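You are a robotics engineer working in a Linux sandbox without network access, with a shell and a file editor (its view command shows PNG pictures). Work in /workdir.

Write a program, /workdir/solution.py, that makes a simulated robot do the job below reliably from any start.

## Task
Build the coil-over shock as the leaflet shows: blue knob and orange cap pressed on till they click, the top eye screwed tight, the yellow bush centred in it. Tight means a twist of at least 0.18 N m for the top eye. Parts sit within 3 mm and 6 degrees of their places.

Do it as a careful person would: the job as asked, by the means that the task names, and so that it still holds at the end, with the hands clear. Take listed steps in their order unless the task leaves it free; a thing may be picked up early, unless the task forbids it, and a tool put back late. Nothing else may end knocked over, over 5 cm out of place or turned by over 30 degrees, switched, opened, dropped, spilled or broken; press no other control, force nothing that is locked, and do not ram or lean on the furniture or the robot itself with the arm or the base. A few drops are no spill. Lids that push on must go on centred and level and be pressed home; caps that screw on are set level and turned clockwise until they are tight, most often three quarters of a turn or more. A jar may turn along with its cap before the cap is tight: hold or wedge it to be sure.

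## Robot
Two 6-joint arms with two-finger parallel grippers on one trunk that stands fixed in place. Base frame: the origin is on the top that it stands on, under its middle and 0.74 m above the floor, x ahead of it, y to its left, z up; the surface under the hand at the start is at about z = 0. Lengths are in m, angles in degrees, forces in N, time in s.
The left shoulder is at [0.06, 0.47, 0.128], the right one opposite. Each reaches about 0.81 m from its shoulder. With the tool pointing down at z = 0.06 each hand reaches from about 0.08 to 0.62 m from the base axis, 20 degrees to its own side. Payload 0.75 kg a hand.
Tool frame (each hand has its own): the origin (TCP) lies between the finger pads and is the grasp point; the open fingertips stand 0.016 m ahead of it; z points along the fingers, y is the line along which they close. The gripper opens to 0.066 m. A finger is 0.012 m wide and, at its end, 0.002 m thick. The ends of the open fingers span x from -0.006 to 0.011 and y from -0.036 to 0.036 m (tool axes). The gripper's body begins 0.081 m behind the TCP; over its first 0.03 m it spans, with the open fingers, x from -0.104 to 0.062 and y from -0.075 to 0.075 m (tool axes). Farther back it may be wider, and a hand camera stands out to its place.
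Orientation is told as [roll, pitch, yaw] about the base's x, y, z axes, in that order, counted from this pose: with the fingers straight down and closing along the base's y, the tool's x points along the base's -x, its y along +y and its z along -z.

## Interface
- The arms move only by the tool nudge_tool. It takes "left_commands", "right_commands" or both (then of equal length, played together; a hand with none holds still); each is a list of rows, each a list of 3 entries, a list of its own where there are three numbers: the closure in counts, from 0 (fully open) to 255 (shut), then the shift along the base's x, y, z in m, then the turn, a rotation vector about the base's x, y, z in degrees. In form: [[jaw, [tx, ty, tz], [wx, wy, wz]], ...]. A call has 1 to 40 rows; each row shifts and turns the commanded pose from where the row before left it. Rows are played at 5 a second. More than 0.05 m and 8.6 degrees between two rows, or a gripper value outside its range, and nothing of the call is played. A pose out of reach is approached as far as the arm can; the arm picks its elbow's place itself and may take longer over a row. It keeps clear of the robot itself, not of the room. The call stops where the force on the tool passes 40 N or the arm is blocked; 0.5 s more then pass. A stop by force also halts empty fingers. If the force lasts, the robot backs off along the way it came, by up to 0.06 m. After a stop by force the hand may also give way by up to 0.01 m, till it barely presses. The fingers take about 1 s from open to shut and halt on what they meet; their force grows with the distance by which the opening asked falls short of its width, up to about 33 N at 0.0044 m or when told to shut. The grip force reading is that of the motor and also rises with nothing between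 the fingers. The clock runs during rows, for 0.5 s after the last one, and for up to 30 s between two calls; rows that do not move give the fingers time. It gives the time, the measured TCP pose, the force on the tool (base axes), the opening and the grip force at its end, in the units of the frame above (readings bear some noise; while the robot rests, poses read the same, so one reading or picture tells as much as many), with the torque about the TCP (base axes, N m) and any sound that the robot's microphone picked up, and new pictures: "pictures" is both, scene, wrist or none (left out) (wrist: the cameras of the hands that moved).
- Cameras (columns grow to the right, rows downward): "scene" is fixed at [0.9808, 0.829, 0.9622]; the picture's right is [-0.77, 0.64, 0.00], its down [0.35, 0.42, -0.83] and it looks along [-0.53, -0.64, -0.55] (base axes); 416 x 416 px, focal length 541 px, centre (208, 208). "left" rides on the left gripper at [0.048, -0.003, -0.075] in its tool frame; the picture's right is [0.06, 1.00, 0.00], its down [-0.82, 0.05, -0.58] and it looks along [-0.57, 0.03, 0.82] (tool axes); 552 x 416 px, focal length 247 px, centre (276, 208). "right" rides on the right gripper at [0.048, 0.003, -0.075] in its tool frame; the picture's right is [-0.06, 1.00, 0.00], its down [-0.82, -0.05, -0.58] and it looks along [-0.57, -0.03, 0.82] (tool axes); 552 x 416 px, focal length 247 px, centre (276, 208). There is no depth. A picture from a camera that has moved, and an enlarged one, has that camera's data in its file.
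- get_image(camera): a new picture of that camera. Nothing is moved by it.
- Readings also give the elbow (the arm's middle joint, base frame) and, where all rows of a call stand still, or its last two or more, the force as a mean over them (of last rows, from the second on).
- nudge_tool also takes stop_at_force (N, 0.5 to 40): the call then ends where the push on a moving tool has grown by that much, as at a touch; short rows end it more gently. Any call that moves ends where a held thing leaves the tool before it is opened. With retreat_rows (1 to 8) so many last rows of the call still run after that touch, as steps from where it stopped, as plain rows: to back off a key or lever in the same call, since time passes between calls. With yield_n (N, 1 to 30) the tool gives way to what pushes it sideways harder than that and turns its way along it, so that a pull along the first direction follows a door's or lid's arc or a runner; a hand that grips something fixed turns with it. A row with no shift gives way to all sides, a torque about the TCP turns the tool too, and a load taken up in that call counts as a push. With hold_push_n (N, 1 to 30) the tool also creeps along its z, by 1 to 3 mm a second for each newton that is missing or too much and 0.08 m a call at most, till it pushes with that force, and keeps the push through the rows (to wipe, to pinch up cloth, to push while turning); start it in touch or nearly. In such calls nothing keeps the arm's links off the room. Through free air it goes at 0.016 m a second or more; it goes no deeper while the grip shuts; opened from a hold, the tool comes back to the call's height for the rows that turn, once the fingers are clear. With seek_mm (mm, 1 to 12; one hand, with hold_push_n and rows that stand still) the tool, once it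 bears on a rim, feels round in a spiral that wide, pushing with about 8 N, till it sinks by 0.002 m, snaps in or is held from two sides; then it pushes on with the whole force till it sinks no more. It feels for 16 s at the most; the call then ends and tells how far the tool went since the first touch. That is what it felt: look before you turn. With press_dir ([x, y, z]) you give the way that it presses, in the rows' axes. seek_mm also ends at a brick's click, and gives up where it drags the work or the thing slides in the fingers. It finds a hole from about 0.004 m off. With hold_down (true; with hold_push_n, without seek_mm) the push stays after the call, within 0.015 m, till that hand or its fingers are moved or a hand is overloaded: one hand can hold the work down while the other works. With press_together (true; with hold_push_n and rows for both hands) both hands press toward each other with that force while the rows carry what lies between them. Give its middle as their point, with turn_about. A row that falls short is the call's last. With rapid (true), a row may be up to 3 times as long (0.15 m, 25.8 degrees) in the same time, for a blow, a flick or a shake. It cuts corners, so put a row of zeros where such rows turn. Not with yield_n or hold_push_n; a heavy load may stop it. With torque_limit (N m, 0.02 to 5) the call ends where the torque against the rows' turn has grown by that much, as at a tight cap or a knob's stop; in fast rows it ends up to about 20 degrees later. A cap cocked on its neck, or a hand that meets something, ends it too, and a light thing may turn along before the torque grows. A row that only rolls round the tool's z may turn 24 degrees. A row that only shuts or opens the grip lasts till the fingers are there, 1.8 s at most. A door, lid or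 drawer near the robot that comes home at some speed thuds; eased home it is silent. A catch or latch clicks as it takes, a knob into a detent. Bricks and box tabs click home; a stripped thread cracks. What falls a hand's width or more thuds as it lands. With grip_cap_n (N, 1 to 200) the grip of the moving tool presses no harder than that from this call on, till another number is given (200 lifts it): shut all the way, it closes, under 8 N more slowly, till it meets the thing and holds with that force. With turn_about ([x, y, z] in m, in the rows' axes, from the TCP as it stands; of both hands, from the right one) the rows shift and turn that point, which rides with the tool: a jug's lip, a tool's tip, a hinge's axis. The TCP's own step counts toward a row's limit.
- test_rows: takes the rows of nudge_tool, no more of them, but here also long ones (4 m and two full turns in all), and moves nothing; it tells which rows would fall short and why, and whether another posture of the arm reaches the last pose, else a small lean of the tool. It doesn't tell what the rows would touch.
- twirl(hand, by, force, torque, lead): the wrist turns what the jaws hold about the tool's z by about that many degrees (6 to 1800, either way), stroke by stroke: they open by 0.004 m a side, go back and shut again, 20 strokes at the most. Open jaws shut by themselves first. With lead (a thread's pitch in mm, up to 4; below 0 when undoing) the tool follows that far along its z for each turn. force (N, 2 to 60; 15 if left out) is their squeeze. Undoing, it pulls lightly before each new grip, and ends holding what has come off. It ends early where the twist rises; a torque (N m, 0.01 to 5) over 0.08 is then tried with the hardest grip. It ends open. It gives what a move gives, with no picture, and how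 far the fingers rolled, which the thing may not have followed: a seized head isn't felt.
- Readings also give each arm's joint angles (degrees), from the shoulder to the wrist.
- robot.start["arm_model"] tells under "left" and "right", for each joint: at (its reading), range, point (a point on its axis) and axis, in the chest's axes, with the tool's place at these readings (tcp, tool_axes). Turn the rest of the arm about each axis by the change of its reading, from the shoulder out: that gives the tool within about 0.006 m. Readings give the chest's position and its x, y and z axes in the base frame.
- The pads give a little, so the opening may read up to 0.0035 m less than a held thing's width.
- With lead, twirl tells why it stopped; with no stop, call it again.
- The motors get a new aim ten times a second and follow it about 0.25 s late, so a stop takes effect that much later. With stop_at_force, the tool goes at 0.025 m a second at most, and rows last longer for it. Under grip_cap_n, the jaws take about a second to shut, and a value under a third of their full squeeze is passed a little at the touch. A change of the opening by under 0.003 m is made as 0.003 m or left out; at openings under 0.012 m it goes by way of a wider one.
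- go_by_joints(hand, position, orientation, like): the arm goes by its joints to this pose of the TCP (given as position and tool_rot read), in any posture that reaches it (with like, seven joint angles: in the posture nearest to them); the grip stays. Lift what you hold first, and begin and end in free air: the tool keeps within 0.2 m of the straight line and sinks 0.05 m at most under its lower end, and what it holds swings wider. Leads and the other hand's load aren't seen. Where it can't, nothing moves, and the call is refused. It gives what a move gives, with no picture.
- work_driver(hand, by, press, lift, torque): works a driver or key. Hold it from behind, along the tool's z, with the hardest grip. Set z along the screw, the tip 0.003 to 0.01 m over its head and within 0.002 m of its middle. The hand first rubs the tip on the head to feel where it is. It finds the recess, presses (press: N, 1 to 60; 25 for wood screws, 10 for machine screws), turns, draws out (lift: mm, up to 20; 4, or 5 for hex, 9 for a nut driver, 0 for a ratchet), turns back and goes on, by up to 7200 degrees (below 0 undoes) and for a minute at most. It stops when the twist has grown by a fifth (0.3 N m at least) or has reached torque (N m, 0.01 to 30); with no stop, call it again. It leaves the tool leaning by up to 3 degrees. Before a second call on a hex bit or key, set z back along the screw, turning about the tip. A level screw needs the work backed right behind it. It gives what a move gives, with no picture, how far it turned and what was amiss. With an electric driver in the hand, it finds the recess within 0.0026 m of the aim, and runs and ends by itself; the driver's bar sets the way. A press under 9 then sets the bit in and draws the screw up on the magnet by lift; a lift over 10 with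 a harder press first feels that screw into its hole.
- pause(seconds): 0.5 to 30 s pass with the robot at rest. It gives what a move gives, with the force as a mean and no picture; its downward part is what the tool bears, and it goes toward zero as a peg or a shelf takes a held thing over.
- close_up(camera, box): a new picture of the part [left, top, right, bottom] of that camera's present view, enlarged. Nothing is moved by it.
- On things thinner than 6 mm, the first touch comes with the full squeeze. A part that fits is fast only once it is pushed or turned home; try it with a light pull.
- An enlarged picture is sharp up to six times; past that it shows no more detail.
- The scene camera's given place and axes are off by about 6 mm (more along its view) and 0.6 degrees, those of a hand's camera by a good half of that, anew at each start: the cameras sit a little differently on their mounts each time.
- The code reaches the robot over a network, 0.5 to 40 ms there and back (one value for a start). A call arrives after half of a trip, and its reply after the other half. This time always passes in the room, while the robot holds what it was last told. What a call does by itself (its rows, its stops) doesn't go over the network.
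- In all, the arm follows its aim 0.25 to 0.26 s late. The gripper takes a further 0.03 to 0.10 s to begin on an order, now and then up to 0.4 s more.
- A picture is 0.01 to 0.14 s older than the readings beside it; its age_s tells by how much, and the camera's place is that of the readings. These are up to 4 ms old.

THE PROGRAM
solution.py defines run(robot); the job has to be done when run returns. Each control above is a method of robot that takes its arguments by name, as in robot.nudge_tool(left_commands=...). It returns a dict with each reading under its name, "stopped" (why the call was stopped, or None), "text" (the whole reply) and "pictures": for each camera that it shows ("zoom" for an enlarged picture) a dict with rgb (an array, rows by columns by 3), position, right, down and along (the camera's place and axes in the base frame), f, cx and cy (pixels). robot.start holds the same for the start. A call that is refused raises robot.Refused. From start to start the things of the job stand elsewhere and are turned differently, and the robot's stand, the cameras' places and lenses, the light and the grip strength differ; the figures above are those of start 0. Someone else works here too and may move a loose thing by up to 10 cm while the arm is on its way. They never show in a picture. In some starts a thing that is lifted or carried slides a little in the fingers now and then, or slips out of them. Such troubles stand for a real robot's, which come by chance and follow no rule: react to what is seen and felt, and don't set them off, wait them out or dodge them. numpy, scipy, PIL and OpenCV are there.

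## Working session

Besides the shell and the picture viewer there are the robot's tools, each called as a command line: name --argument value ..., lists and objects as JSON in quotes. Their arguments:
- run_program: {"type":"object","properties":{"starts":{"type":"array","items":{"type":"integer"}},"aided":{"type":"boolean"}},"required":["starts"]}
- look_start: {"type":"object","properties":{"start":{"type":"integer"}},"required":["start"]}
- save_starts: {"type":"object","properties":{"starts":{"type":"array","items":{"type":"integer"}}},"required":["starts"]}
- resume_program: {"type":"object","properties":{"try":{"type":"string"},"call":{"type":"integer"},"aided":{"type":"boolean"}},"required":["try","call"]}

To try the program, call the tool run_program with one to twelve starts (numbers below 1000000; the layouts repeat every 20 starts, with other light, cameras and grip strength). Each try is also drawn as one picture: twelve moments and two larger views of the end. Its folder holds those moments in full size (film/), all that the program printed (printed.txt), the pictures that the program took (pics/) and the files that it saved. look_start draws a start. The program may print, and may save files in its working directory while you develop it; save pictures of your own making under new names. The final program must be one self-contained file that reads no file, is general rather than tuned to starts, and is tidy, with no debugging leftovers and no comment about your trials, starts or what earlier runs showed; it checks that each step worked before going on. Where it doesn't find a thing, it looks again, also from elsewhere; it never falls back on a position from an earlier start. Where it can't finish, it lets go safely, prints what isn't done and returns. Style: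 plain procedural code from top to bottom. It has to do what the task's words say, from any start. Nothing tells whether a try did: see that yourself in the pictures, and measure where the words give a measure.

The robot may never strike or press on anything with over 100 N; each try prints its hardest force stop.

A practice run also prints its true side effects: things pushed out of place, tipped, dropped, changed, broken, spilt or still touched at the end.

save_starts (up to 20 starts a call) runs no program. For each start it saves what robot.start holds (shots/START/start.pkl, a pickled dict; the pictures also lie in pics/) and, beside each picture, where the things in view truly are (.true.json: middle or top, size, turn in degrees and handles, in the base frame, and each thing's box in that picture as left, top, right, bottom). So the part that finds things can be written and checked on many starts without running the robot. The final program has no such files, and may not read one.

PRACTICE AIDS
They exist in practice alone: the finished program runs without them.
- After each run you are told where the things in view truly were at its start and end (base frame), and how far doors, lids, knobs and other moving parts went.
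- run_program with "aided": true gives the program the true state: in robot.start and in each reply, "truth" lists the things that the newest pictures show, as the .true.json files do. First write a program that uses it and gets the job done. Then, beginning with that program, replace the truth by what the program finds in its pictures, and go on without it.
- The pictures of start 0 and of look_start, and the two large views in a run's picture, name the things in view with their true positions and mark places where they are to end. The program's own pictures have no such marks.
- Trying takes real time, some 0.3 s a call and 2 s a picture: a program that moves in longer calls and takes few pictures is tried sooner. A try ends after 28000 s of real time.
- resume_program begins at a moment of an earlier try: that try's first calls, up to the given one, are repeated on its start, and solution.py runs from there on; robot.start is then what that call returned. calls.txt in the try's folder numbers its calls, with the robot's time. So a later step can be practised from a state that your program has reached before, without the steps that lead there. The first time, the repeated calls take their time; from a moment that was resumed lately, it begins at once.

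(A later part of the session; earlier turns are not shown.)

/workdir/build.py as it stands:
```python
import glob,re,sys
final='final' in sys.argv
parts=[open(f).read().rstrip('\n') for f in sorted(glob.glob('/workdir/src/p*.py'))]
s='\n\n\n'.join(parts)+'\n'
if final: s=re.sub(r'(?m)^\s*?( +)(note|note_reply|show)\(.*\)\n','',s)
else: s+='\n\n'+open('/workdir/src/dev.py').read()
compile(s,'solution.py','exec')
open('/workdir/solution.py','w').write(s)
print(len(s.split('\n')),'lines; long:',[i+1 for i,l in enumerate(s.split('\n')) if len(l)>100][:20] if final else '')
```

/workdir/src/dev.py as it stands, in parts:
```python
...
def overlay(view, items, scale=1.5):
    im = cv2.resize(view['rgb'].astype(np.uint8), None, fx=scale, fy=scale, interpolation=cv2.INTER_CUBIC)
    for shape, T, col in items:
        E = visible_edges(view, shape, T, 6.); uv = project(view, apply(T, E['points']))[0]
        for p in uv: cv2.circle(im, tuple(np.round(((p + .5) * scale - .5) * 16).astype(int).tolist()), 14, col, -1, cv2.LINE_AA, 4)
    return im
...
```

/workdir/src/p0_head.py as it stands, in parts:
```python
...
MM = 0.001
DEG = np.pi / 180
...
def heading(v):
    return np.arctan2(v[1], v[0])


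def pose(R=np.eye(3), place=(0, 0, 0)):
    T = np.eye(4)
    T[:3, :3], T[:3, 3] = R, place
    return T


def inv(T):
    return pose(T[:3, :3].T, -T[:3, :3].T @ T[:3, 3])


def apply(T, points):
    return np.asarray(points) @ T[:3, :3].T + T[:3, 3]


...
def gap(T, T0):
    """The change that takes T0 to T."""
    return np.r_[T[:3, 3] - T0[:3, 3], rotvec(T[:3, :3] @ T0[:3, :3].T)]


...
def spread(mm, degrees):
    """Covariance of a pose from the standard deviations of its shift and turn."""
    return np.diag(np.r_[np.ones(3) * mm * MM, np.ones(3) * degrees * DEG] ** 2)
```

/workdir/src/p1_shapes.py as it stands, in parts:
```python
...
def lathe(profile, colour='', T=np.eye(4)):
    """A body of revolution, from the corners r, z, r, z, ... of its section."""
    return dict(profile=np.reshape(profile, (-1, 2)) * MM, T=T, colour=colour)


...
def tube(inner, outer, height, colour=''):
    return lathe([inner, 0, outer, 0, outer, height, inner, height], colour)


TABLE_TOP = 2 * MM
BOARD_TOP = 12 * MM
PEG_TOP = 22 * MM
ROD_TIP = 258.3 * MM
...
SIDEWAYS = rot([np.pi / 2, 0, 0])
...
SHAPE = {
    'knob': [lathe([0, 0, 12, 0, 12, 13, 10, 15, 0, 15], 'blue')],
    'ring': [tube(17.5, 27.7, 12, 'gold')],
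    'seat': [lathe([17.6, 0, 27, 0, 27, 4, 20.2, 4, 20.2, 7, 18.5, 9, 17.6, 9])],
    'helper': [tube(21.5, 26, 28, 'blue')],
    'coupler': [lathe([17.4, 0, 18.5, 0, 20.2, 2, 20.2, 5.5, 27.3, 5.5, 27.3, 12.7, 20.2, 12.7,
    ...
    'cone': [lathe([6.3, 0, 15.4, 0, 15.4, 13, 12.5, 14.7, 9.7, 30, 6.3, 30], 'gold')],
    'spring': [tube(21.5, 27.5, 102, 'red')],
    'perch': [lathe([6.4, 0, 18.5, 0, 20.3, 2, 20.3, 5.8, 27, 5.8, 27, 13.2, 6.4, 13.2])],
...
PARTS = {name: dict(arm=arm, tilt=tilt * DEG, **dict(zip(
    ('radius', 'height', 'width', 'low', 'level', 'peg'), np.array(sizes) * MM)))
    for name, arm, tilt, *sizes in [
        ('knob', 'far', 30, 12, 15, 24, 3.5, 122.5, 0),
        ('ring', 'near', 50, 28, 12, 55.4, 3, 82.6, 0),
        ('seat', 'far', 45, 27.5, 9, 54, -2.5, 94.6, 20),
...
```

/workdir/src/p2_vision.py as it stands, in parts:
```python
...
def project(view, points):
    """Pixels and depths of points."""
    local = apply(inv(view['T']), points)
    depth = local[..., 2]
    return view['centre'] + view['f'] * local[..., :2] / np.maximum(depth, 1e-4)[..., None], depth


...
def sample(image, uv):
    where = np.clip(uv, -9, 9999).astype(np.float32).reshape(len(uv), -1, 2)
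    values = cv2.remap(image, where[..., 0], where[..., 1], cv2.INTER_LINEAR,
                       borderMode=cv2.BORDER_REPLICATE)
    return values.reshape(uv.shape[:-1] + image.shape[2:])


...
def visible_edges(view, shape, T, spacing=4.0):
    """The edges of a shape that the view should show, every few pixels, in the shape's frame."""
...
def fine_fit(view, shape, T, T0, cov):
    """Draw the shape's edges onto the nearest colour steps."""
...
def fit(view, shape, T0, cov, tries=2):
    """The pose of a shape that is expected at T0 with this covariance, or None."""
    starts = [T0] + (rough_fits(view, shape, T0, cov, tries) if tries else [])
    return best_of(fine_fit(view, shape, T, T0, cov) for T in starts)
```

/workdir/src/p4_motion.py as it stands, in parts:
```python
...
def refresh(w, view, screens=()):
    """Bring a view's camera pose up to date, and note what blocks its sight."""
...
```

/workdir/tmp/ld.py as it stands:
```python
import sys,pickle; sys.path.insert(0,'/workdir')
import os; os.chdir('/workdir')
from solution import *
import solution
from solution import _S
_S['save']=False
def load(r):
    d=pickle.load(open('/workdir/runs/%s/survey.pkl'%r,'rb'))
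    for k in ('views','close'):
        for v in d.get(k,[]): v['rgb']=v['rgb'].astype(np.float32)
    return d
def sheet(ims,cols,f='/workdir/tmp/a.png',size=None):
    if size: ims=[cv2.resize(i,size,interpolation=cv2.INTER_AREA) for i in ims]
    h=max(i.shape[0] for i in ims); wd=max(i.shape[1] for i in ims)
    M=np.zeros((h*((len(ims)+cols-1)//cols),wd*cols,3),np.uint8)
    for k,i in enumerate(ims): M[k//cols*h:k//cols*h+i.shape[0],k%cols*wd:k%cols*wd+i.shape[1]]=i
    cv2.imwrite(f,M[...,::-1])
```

```bash
cd /workdir && python3 - <<'E'
exec(open('/workdir/tmp/ld.py').read())
rows=[]
for name,R,H in (('spring',24.5,106),('helper',23.7,32)):
  ims=[]
  for r in ('014_start10','014_start3'):
    d=load(r); w=d['w']
    for v in d['close'][0::2] if name=='spring' else d['close'][1::2]:
        if v['name']!=name: continue
        refresh(w,v); P=w['loose'][name]
        th,z=np.meshgrid(np.arange(0,360,1.)*DEG,np.arange(H,-3,-0.33)*MM)
        pts=apply(P,np.stack([R*MM*np.cos(th),R*MM*np.sin(th),z],-1))
        im=sample(v['rgb'],project(v,pts)[0])
        eye=apply(inv(P),v['T'][:3,3]); front=np.cos(th-heading(eye))>0.25
        im=np.where(front[...,None],im*1.5,im*0.6).clip(0,255).astype(np.uint8)
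        for zz in range(0,H,10): im[int((H-zz)/0.33),::4]=(0,255,0)
        im[::4,::90]=(0,255,0)
        ims.append(im)
  sheet(ims,3,'/workdir/tmp/%s.png'%name)
a=cv2.imread('tmp/spring.png');b=cv2.imread('tmp/helper.png');cv2.imwrite('tmp/a.png',cv2.resize(np.vstack([a,b]),None,fx=1.3,fy=1.3))
E
```

```text
(no output)
```

View /workdir/tmp/a.png

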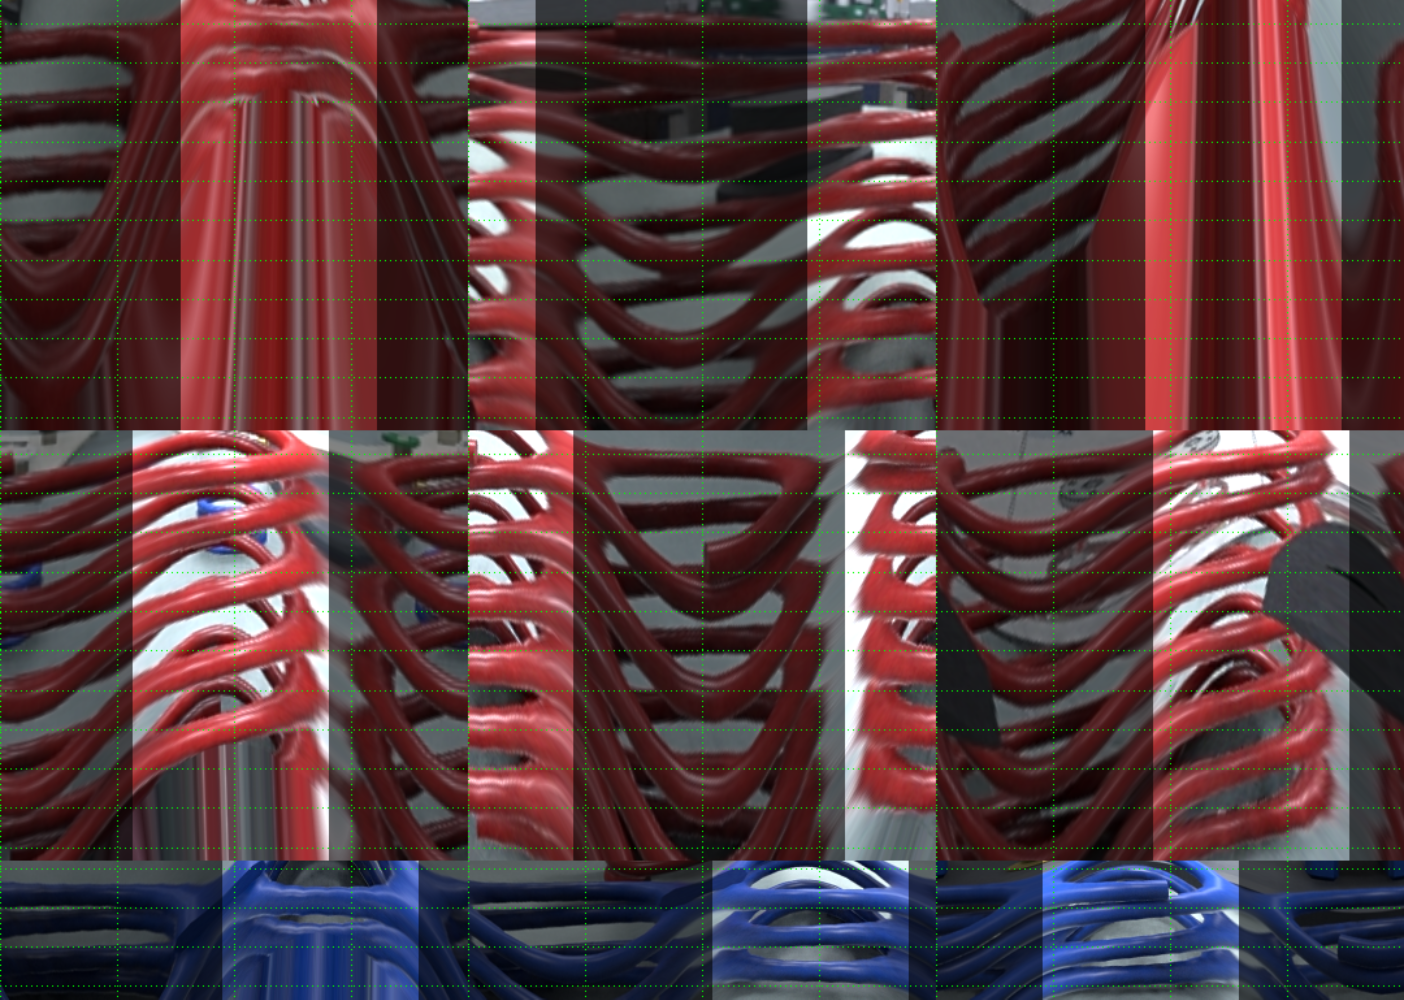

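```bash
cd /workdir && python3 - <<'E'
p='/workdir/src/p1_shapes.py'; s=open(p).read()
s=s.replace('''

TABLE_TOP =''','''

def coil(radius, wire, turns, levels, colour):
    """A spring whose wire passes the given heights after the given numbers of turns."""
    t = np.linspace(0, turns[-1], int(turns[-1] * 2 * np.pi * radius / wire * 1.5))
    path = np.c_[radius * np.cos(2 * np.pi * t), radius * np.sin(2 * np.pi * t),
                 np.interp(t, turns, levels)]
    return dict(wire=path * MM, radius=wire * MM, colour=colour)


TABLE_TOP =''')
s=s.replace("tube(21.5, 26, 28, 'blue')","coil(23.7, 2.3, [0, 1, 2.5, 3.5], [2.3, 7, 21, 25.7], 'blue')")
s=s.replace("tube(21.5, 27.5, 102, 'red')","coil(24.5, 3, [0, 1, 6.5, 7.5], [3, 9, 93, 99], 'red')")
open(p,'w').write(s)
E
python3 build.py; cat > tmp/sh.py <<'E'
exec(open('/workdir/tmp/ld.py').read())
import time
D=[load(r) for r in ('014_start10','014_start3')]
def lying(shape,name):
    return shape
def views_of(name,k=1):
    out=[]
    for d in D:
        for v in d['close'][k::2]:
            if v['name']==name: refresh(d['w'],v); out.append((v,d['w']['loose'][name]))
    return out
def prior(name): return spread([4,4,1.5],[.7,.7,8 if name in('spring','helper','eye','bush') else 1])
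def crop(v,shape,T,size=(480,360)):
    im=overlay(v,[(shape,T,(0,255,0))],2)
    uv=project(v,apply(T,visible_edges(v,shape,T)['points']))[0]*2
    c=(uv.min(0)+uv.max(0))/2; s=max((uv.max(0)-uv.min(0))/size)*1.12
    M=np.array([[-1/s,0,size[0]/2+c[0]/s],[0,-1/s,size[1]/2+c[1]/s]])
    return cv2.warpAffine(im,M,size,flags=cv2.INTER_AREA)
E
python3 - <<'E'
exec(open('/workdir/tmp/sh.py').read())
ims=[]
for name in PARTS:
    for v,P in views_of(name)[:6 if name=='spring' else 3 if name=='helper' else 0]:
        t=time.time(); f=fit(v,SHAPE[name],P,prior(name),3)
        print(name,round(f['score'],2),f['count'],gap(f['T'],P)*[1e3,1e3,1e3,57,57,57],round(time.time()-t,2))
        ims.append(crop(v,SHAPE[name],f['T']))
sheet(ims[:8],4)
E
```

```text
1112 lines; long: 
helper 0.65 472 [-0.98  1.1  -1.22 -0.52 -0.46 13.58] 0.26
helper 0.52 518 [-1.62  0.79 -0.5  -0.41  0.37 14.02] 0.27
helper 0.51 496 [-0.24 -1.58 -0.11  0.28  0.09 -5.48] 0.25
spring 0.46 405 [ 1.51  0.64 -2.05 -0.74 -0.18 -4.45] 0.25
spring 0.35 812 [  1.15   0.79   1.94   0.29  -0.6  -11.73] 0.45
spring 0.59 254 [-2.64  8.74 -1.12  0.84  0.6   2.79] 0.2
spring 0.47 715 [ 4.21  4.87  2.69  2.11 -0.28  5.14] 0.38
spring 0.42 732 [  2.56   1.57   2.88  -1.24  -0.04 -11.37] 0.37
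spring 0.44 751 [ -0.85   4.28   3.38   0.82   1.91 -14.09] 0.38
```

View /workdir/tmp/a.png

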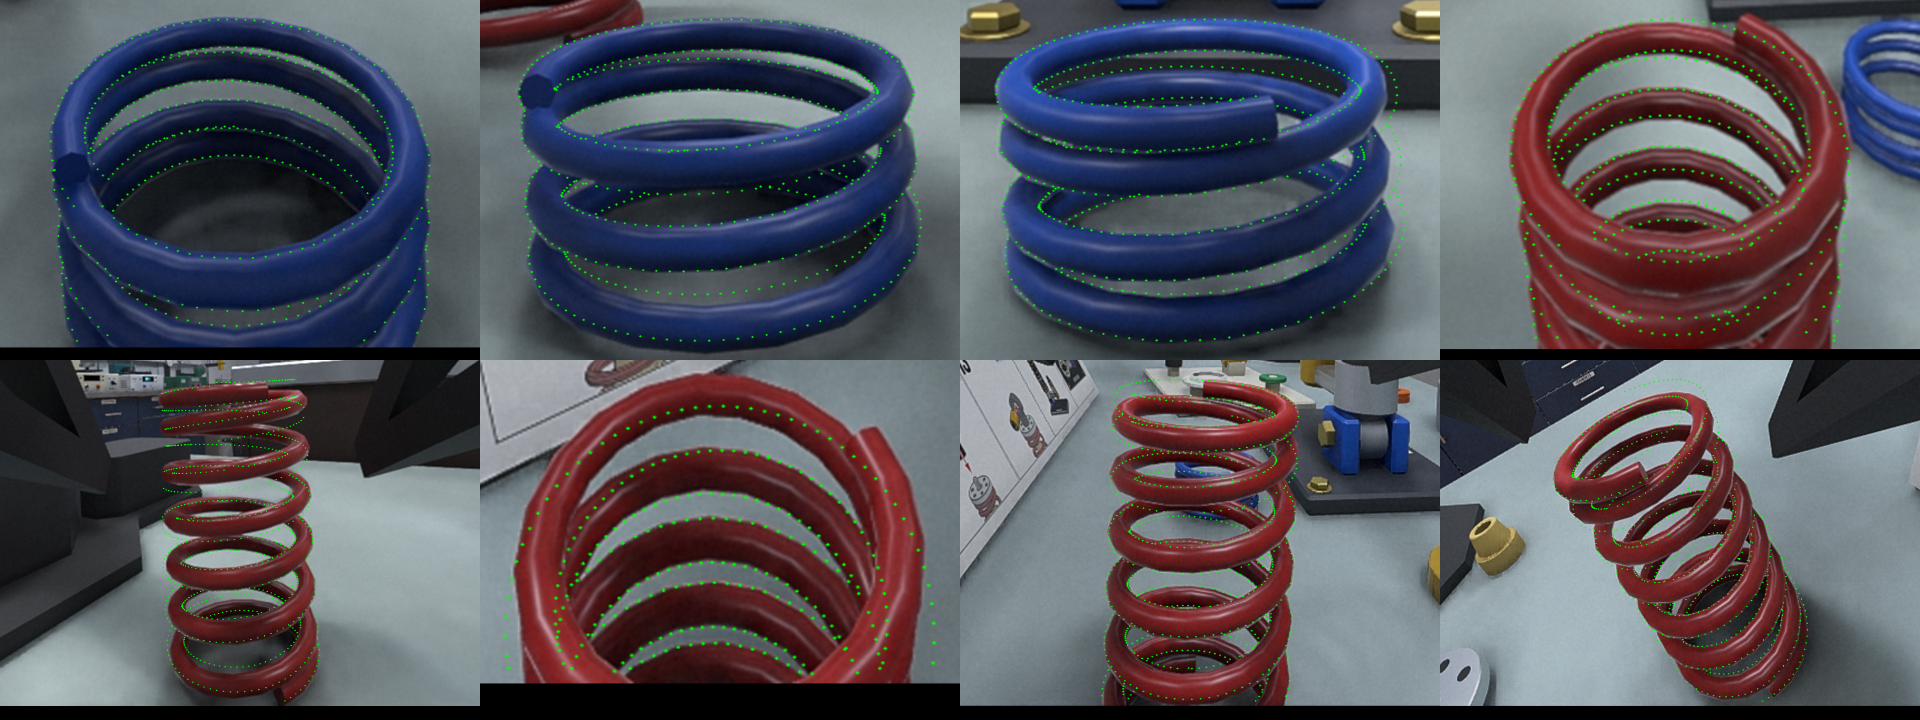

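```bash
cd /workdir && cat >> tmp/sh.py <<'E'
def optimise(name,make,p0,steps,ks=(0,1),rounds=(1,1,.5,.5,.25),sel=None):
    p=np.array(p0,float); steps=np.array(steps,float)
    for k in ks:
        V=views_of(name,k)
        if sel: V=[V[i] for i in sel]
        Ts=[fit(v,make(p),P,prior(name),4)['T'] for v,P in V]
        def cost(p):
            s=make(p); F=[fine_fit(v,s,T,P,prior(name)) for (v,P),T in zip(V,Ts)]
            return -np.mean([f['score']-0.002*f['surprise'] for f in F]),[f['T'] for f in F]
        c,Ts=cost(p)
        for r in rounds:
            r=r*(1 if k==0 else .5)
            for i in range(len(p)):
                for sg in (1,-1):
                    moved=False
                    while True:
                        q=p.copy(); q[i]+=sg*r*steps[i]; c2,T2=cost(q)
                        if c2<c-1e-3: p,c,Ts,moved=q,c2,T2,True
                        else: break
                    if moved: break
            c,Ts=cost(p)
        print(name,k,round(c,3),p.round(2).tolist(),flush=True)
    for (v,P),T in zip(V,Ts): print('   ',gap(T,P)*[1e3,1e3,1e3,57,57,57])
    return [crop(v,make(p),T) for (v,P),T in zip(V,Ts)]
E
cat > tmp/o1.py <<'E'
exec(open('/workdir/tmp/sh.py').read())
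if sys.argv[1]=='h':
    mk=lambda p:[coil(p[0],p[1],[0,p[2],3.5-p[2],3.5],[p[3],p[4],p[5]-p[4],p[5]-p[3]],'blue')]
    ims=optimise('helper',mk,[23.5,2.4,0.75,2.3,5.5,28],[.3,.15,.1,.4,.5,.5]); sheet(ims,4,'tmp/m0.png')
else:
    mk=lambda p:[coil(p[0],p[1],[0,p[2],7.5-p[2],7.5],[p[3],p[4],p[5]-p[4],p[5]-p[3]],'red')]
    ims=optimise('spring',mk,[24.3,3,0.75,3,6.5,102],[.3,.15,.1,.5,.7,.7],sel=[0,1,3,4]); sheet(ims,4,'tmp/m1.png')
E
export OMP_NUM_THREADS=1; (python3 tmp/o1.py h > tmp/h.txt &) ; time python3 tmp/o1.py s; cat tmp/h.txt; python3 -c "
import cv2,numpy as np
cv2.imwrite('tmp/a.png',np.vstack([cv2.imread('tmp/m0.png'),cv2.imread('tmp/m1.png')]))"
```

```text
spring 0 -0.476 [24.22, 2.85, 0.75, 3.75, 6.5, 101.3]
spring 1 -0.42 [24.11, 3.08, 0.7, 3.88, 6.5, 101.65]
    [ 1.46  0.09 -0.96 -0.91 -0.3  -2.46]
    [-0.8  -0.01 -0.79 -0.   -0.69  5.54]
    [  2.51  -0.01   1.53   0.83   0.51 -11.46]
    [  2.51   3.03  -1.36  -1.29  -0.24 -12.6 ]
helper 0 -0.784 [22.9, 2.29, 0.85, 2.3, 5.25, 27.75]
helper 1 -0.746 [22.9, 2.36, 0.85, 2.2, 5.25, 27.75]
    [ 1.03  1.33  0.15 -0.5   0.22 -2.45]
    [ 1.18  2.01  0.31 -0.76  0.4  -1.64]
    [-1.07 -1.28 -0.37  0.33  0.39 -2.05]
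real	0m30.311s
user	0m28.278s
sys	0m2.007s
```

View /workdir/tmp/a.png

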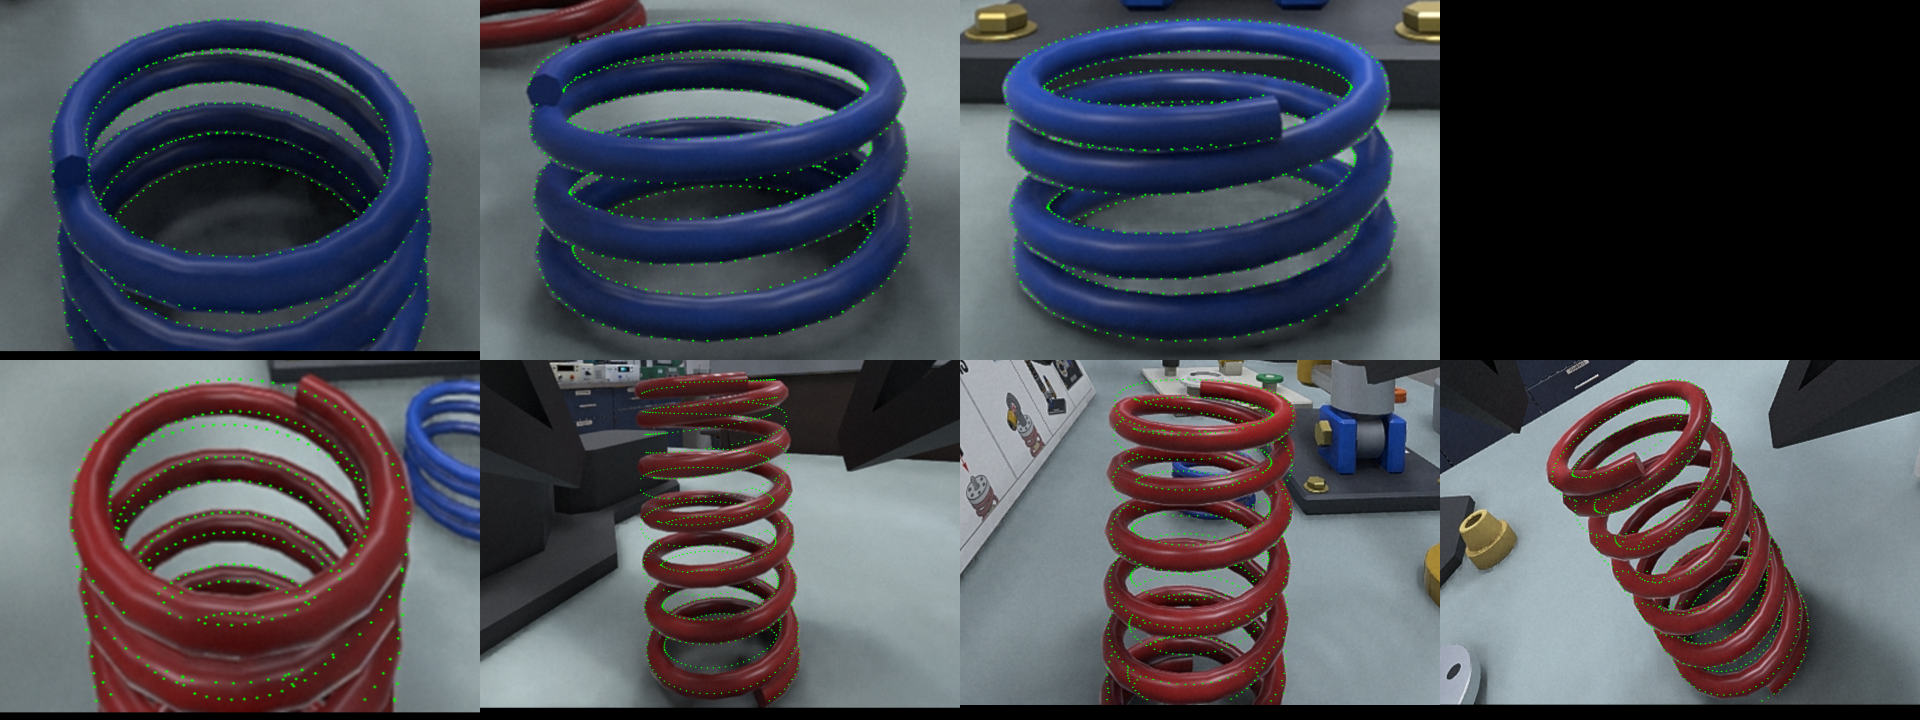

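```bash
cd /workdir && cat > tmp/o1.py <<'E'
exec(open('/workdir/tmp/sh.py').read())
N=float(sys.argv[1])
mk=lambda p:[coil(p[0],p[1],[0,p[2],N-p[2],N],[p[3],p[4],p[5]-p[4],p[5]-p[3]],'red')]
ims=optimise('spring',mk,[24.3,3,0.85,3,7,102],[.3,.15,.1,.5,.7,.7],sel=[0,1,3,4]); sheet(ims,4,'tmp/m%d.png'%(N-7))
E
export OMP_NUM_THREADS=1; (python3 tmp/o1.py 8 > tmp/h.txt &) ; python3 tmp/o1.py 7; sleep 5; cat tmp/h.txt
```

```text
spring 0 -0.856 [24.0, 3.0, 0.85, 3.0, 7.0, 102.0]
spring 1 -0.83 [24.0, 3.06, 0.84, 3.25, 6.91, 102.09]
    [ 1.05  0.86  0.48 -0.13 -0.05  1.16]
    [-0.18  0.32 -0.22 -0.73  0.28  0.67]
    [4.06 4.7  0.31 0.09 0.25 7.07]
    [ 2.52  2.93 -0.21 -0.08 -0.04  4.97]
spring 0 -0.536 [24.15, 3.15, 0.75, 3.5, 7.0, 102.0]
spring 1 -0.458 [24.6, 3.15, 0.75, 3.75, 6.65, 101.48]
    [ 0.96  3.54 -0.63  0.21  0.08 -2.48]
    [ -1.68  -0.55  -1.35   0.67  -0.78 -10.45]
    [ 3.54  0.33 -0.05  0.11  0.11  6.4 ]
    [ 2.76  6.   -0.6   0.18 -0.17 -0.32]
```

```bash
cd /workdir && python3 - <<'E'
p='/workdir/src/p1_shapes.py'; s=open(p).read()
s=s.replace("coil(23.7, 2.3, [0, 1, 2.5, 3.5], [2.3, 7, 21, 25.7], 'blue')","coil(23, 2.37, [0, 0.85, 2.65, 3.5], [2.3, 5.3, 22.6, 25.6], 'blue')")
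s=s.replace("coil(24.5, 3, [0, 1, 6.5, 7.5], [3, 9, 93, 99], 'red')","coil(24, 3, [0, 0.85, 6.15, 7], [3, 7, 95, 99], 'red')")
s=s.replace('''

TABLE_TOP =''','''

def sunk(shape):
    """A shape as it shows on the table, whose mat hides its foot."""
    return [dict(body, profile=np.maximum(body['profile'], [0, TABLE_TOP]))
            if 'profile' in body and body['T'][2, 2] == 1 else body for body in shape]


TABLE_TOP =''')
open(p,'w').write(s)
E
python3 build.py; cat > tmp/o2.py <<'E'
exec(open('/workdir/tmp/sh.py').read())
J={
'knob':(lambda p:sunk([lathe([0,0,p[0],0,p[0],p[1],p[2],15,0,15],'blue')]),[12,13,10.5],[.2,.5,.3]),
'ring':(lambda p:sunk([lathe([p[1],0,p[0],0,p[0],p[4],p[5],12,p[2],12,p[1],p[3]],'gold')]),[27.7,17.4,19,10.5,11.3,27],[.2,.2,.3,.4,.3,.3]),
'seat':(lambda p:[lathe([p[0],0,p[1],0,p[1],p[2],p[3],p[2],p[4],9,p[0],9])],[17.4,27.3,4,20.2,19],[.2,.2,.3,.3,.3]),
'coupler':(lambda p:sunk([lathe([p[0],0,p[4],0,p[3],18-p[2],p[1],18-p[2],p[1],p[2],p[3],p[2],p[4],18,p[0],18],'dark')]),[17.4,27.3,12.7,20.2,19],[.2,.2,.3,.3,.3]),
'cap':(lambda p:sunk([lathe([14.3,0,p[0],0,p[0],p[4],p[5],12,p[1],12,p[2],p[3],p[2],8,14.3,8],'orange')]),[17,7.3,6.3,11,11.4,16.3],[.2,.2,.2,.3,.3,.3]),
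'packer':(lambda p:[lathe([p[2],0,p[0],0,p[0],p[4],p[5],5,p[1],5,p[2],p[3]],'green')],[15.4,7.3,6.3,4,4.4,14.8],[.2,.2,.2,.3,.3,.3]),
'perch':(lambda p:sunk([lathe([p[2],0,19,0,20.2,p[4],p[0],p[4],p[0],13,p[1],13,p[2],p[3]])]),[27.2,7.3,6.3,12,5.5],[.2,.2,.2,.3,.3]),
'cone':(lambda p:sunk([lathe([6.3,0,p[0],0,p[0],p[1],p[2],p[3],p[4],30,p[5],30],'gold')]),[15.4,13,12.5,14.7,9.7,6.5],[.2,.4,.3,.4,.3,.3]),
'eye':(lambda p:[lathe([p[0],-p[2],p[1],-p[2],p[1],p[2],p[0],p[2]],'dark',pose(SIDEWAYS,[0,0,p[3]*MM])),lathe([0,0,p[4],0,p[4],p[5],0,p[5]],'dark')],[11,16,11,31,10,17],[.3,.2,.2,.4,.3,.5]),
'bush':(lambda p:[lathe([0,-16,p[0],-16,p[1],-p[2],p[1],p[2],p[0],16,0,16],'gold',pose(SIDEWAYS,[0,0,p[3]*MM]))],[8,10,13,10],[.3,.2,.5,.4]),
}
ims=[]
for n in sys.argv[2:]: ims+=optimise(n,*J[n],ks=(1,),rounds=(2,1,1,.5))[:3 if n in('seat','eye','bush') else 1]
sheet(ims,4,'tmp/m%s.png'%sys.argv[1])
E
export OMP_NUM_THREADS=1; (python3 tmp/o2.py 0 knob ring seat coupler cap packer > tmp/h.txt &) ; python3 tmp/o2.py 1 perch cone eye bush; sleep 8; cat tmp/h.txt;python3 -c "
import cv2,numpy as np
cv2.imwrite('tmp/a.png',np.vstack([cv2.imread('tmp/m0.png'),cv2.imread('tmp/m1.png')]))"
```

```text
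1118 lines; long: 
perch 1 -0.624 [27.45, 7.0, 5.75, 11.7, 5.95]
    [ 0.62  1.16 -1.49  0.48 -0.3  -0.  ]
cone 1 -0.826 [15.1, 14.4, 12.2, 15.6, 9.77, 6.2]
    [ 2.9   0.53  2.19 -0.07 -0.05  0.  ]
eye 1 -0.743 [11.0, 16.35, 10.2, 31.4, 11.2, 17.25]
    [ 2.28 -0.39 -4.52  0.67  0.07 -0.47]
    [-0.14  3.44 -2.1  -0.1  -0.17  0.64]
bush 1 -0.703 [8.45, 10.0, 13.5, 10.0]
    [ 1.66  1.45 -0.83  0.   -0.2  -0.43]
    [ 1.3  -0.07 -0.3   0.01 -0.18 -0.38]
knob 1 -0.668 [11.9, 13.5, 10.5]
    [ 1.6   1.81  1.17 -0.14 -0.31  0.  ]
    [ 3.36  7.35  1.8   0.63 -0.06 -0.  ]
ring 1 -0.703 [27.9, 17.2, 18.77, 10.5, 11.38, 27.3]
    [-0.92  1.65 -0.18 -0.63 -0.   -0.  ]
    [ 0.2   5.7  -0.73  0.06  0.21 -0.  ]
seat 1 -0.451 [17.7, 26.9, 4.0, 20.35, 19.0]
```

View /workdir/tmp/a.png

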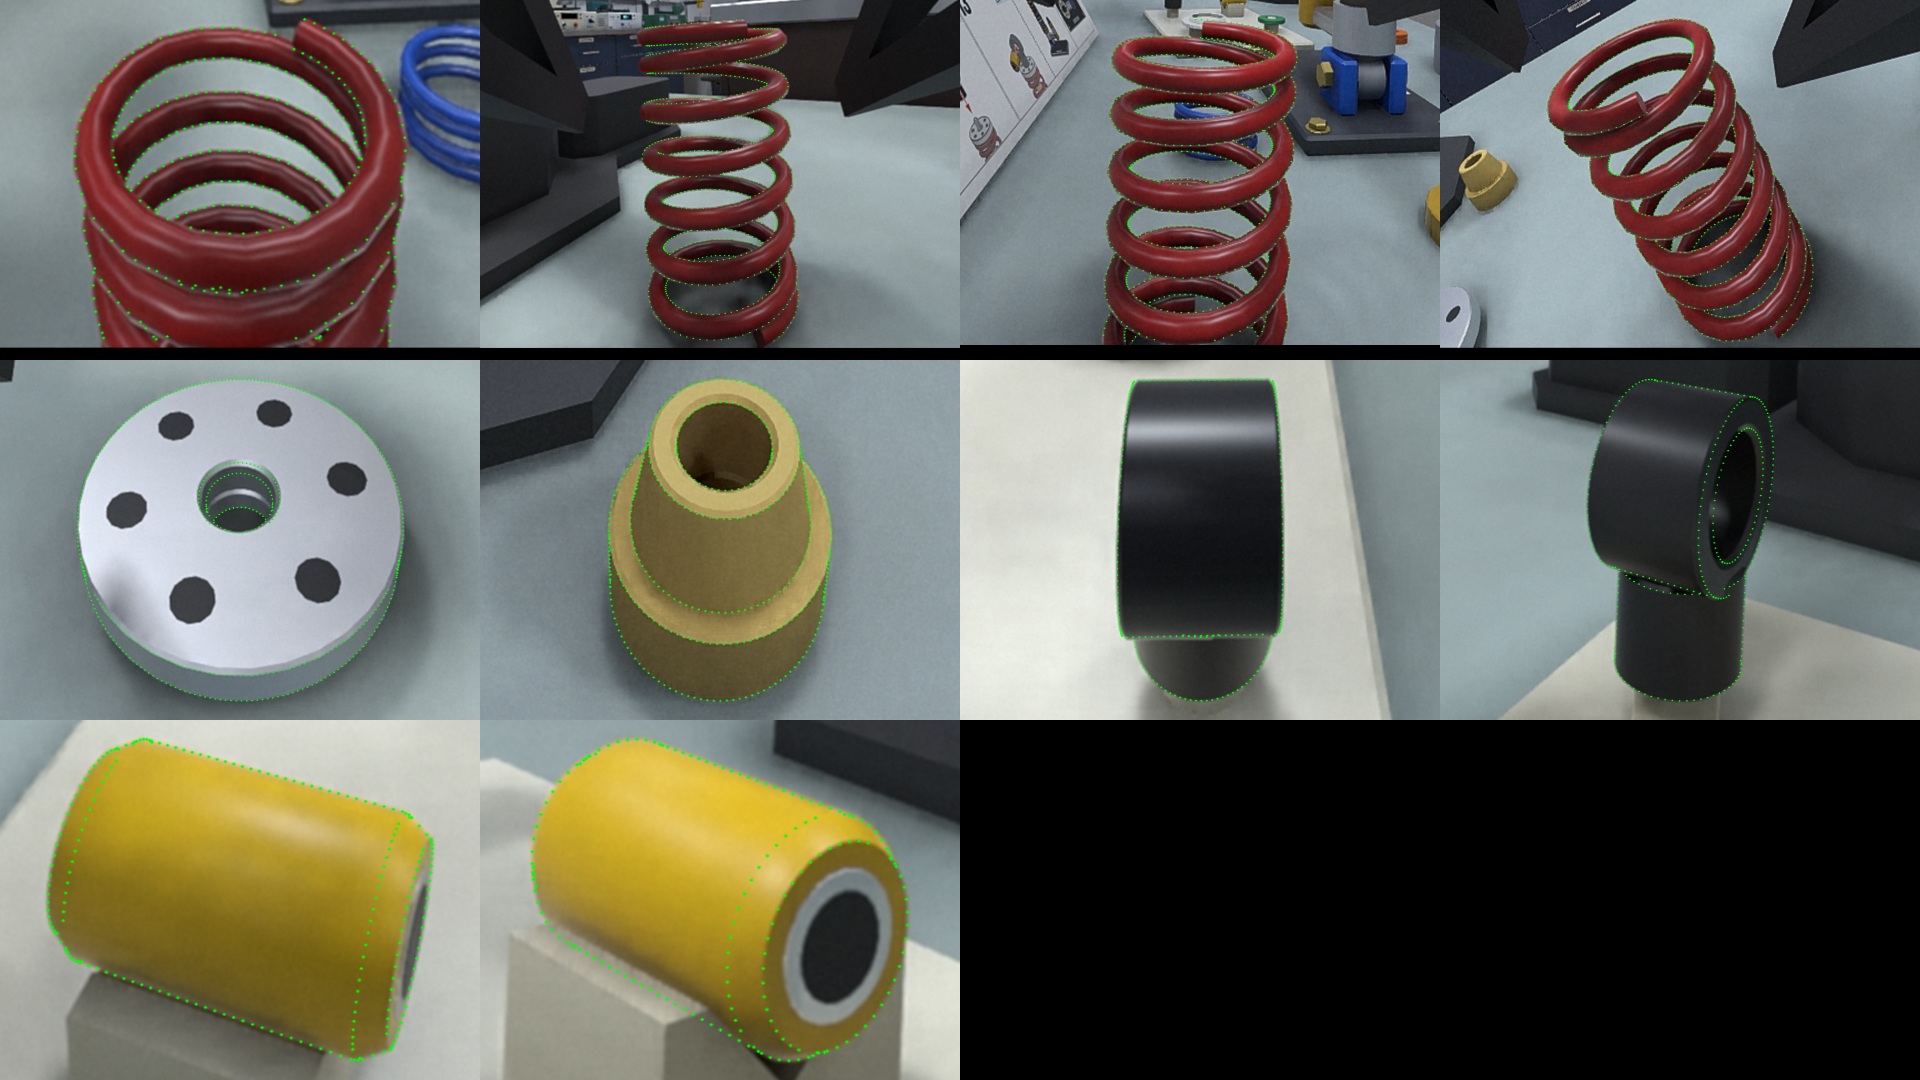

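```bash
cd /workdir && cat tmp/h.txt | tail -n +7
```

```text
seat 1 -0.451 [17.7, 26.9, 4.0, 20.35, 19.0]
    [ 1.5   2.05 -1.39  0.09 -0.15 -0.  ]
    [ 1.7  -0.14 -0.61  0.12 -0.11  0.  ]
    [ 0.66  1.83 -0.55  0.3   0.33 -0.  ]
    [-2.42  3.24 -2.01 -0.24  0.14  0.  ]
    [-8.36  0.93  5.38  0.14  0.11 -0.  ]
coupler 1 -0.628 [17.8, 27.5, 12.4, 20.35, 18.85]
    [ 1.38 -0.07  0.44  0.35 -0.05 -0.  ]
cap 1 -0.737 [16.9, 7.2, 6.4, 11.3, 11.4, 16.3]
    [ 1.6   2.32  0.71  0.1  -0.16 -0.  ]
packer 1 -0.761 [15.5, 7.1, 6.45, 4.0, 4.4, 15.1]
    [ 1.73  1.37 -0.68  0.36  0.16  0.  ]
```

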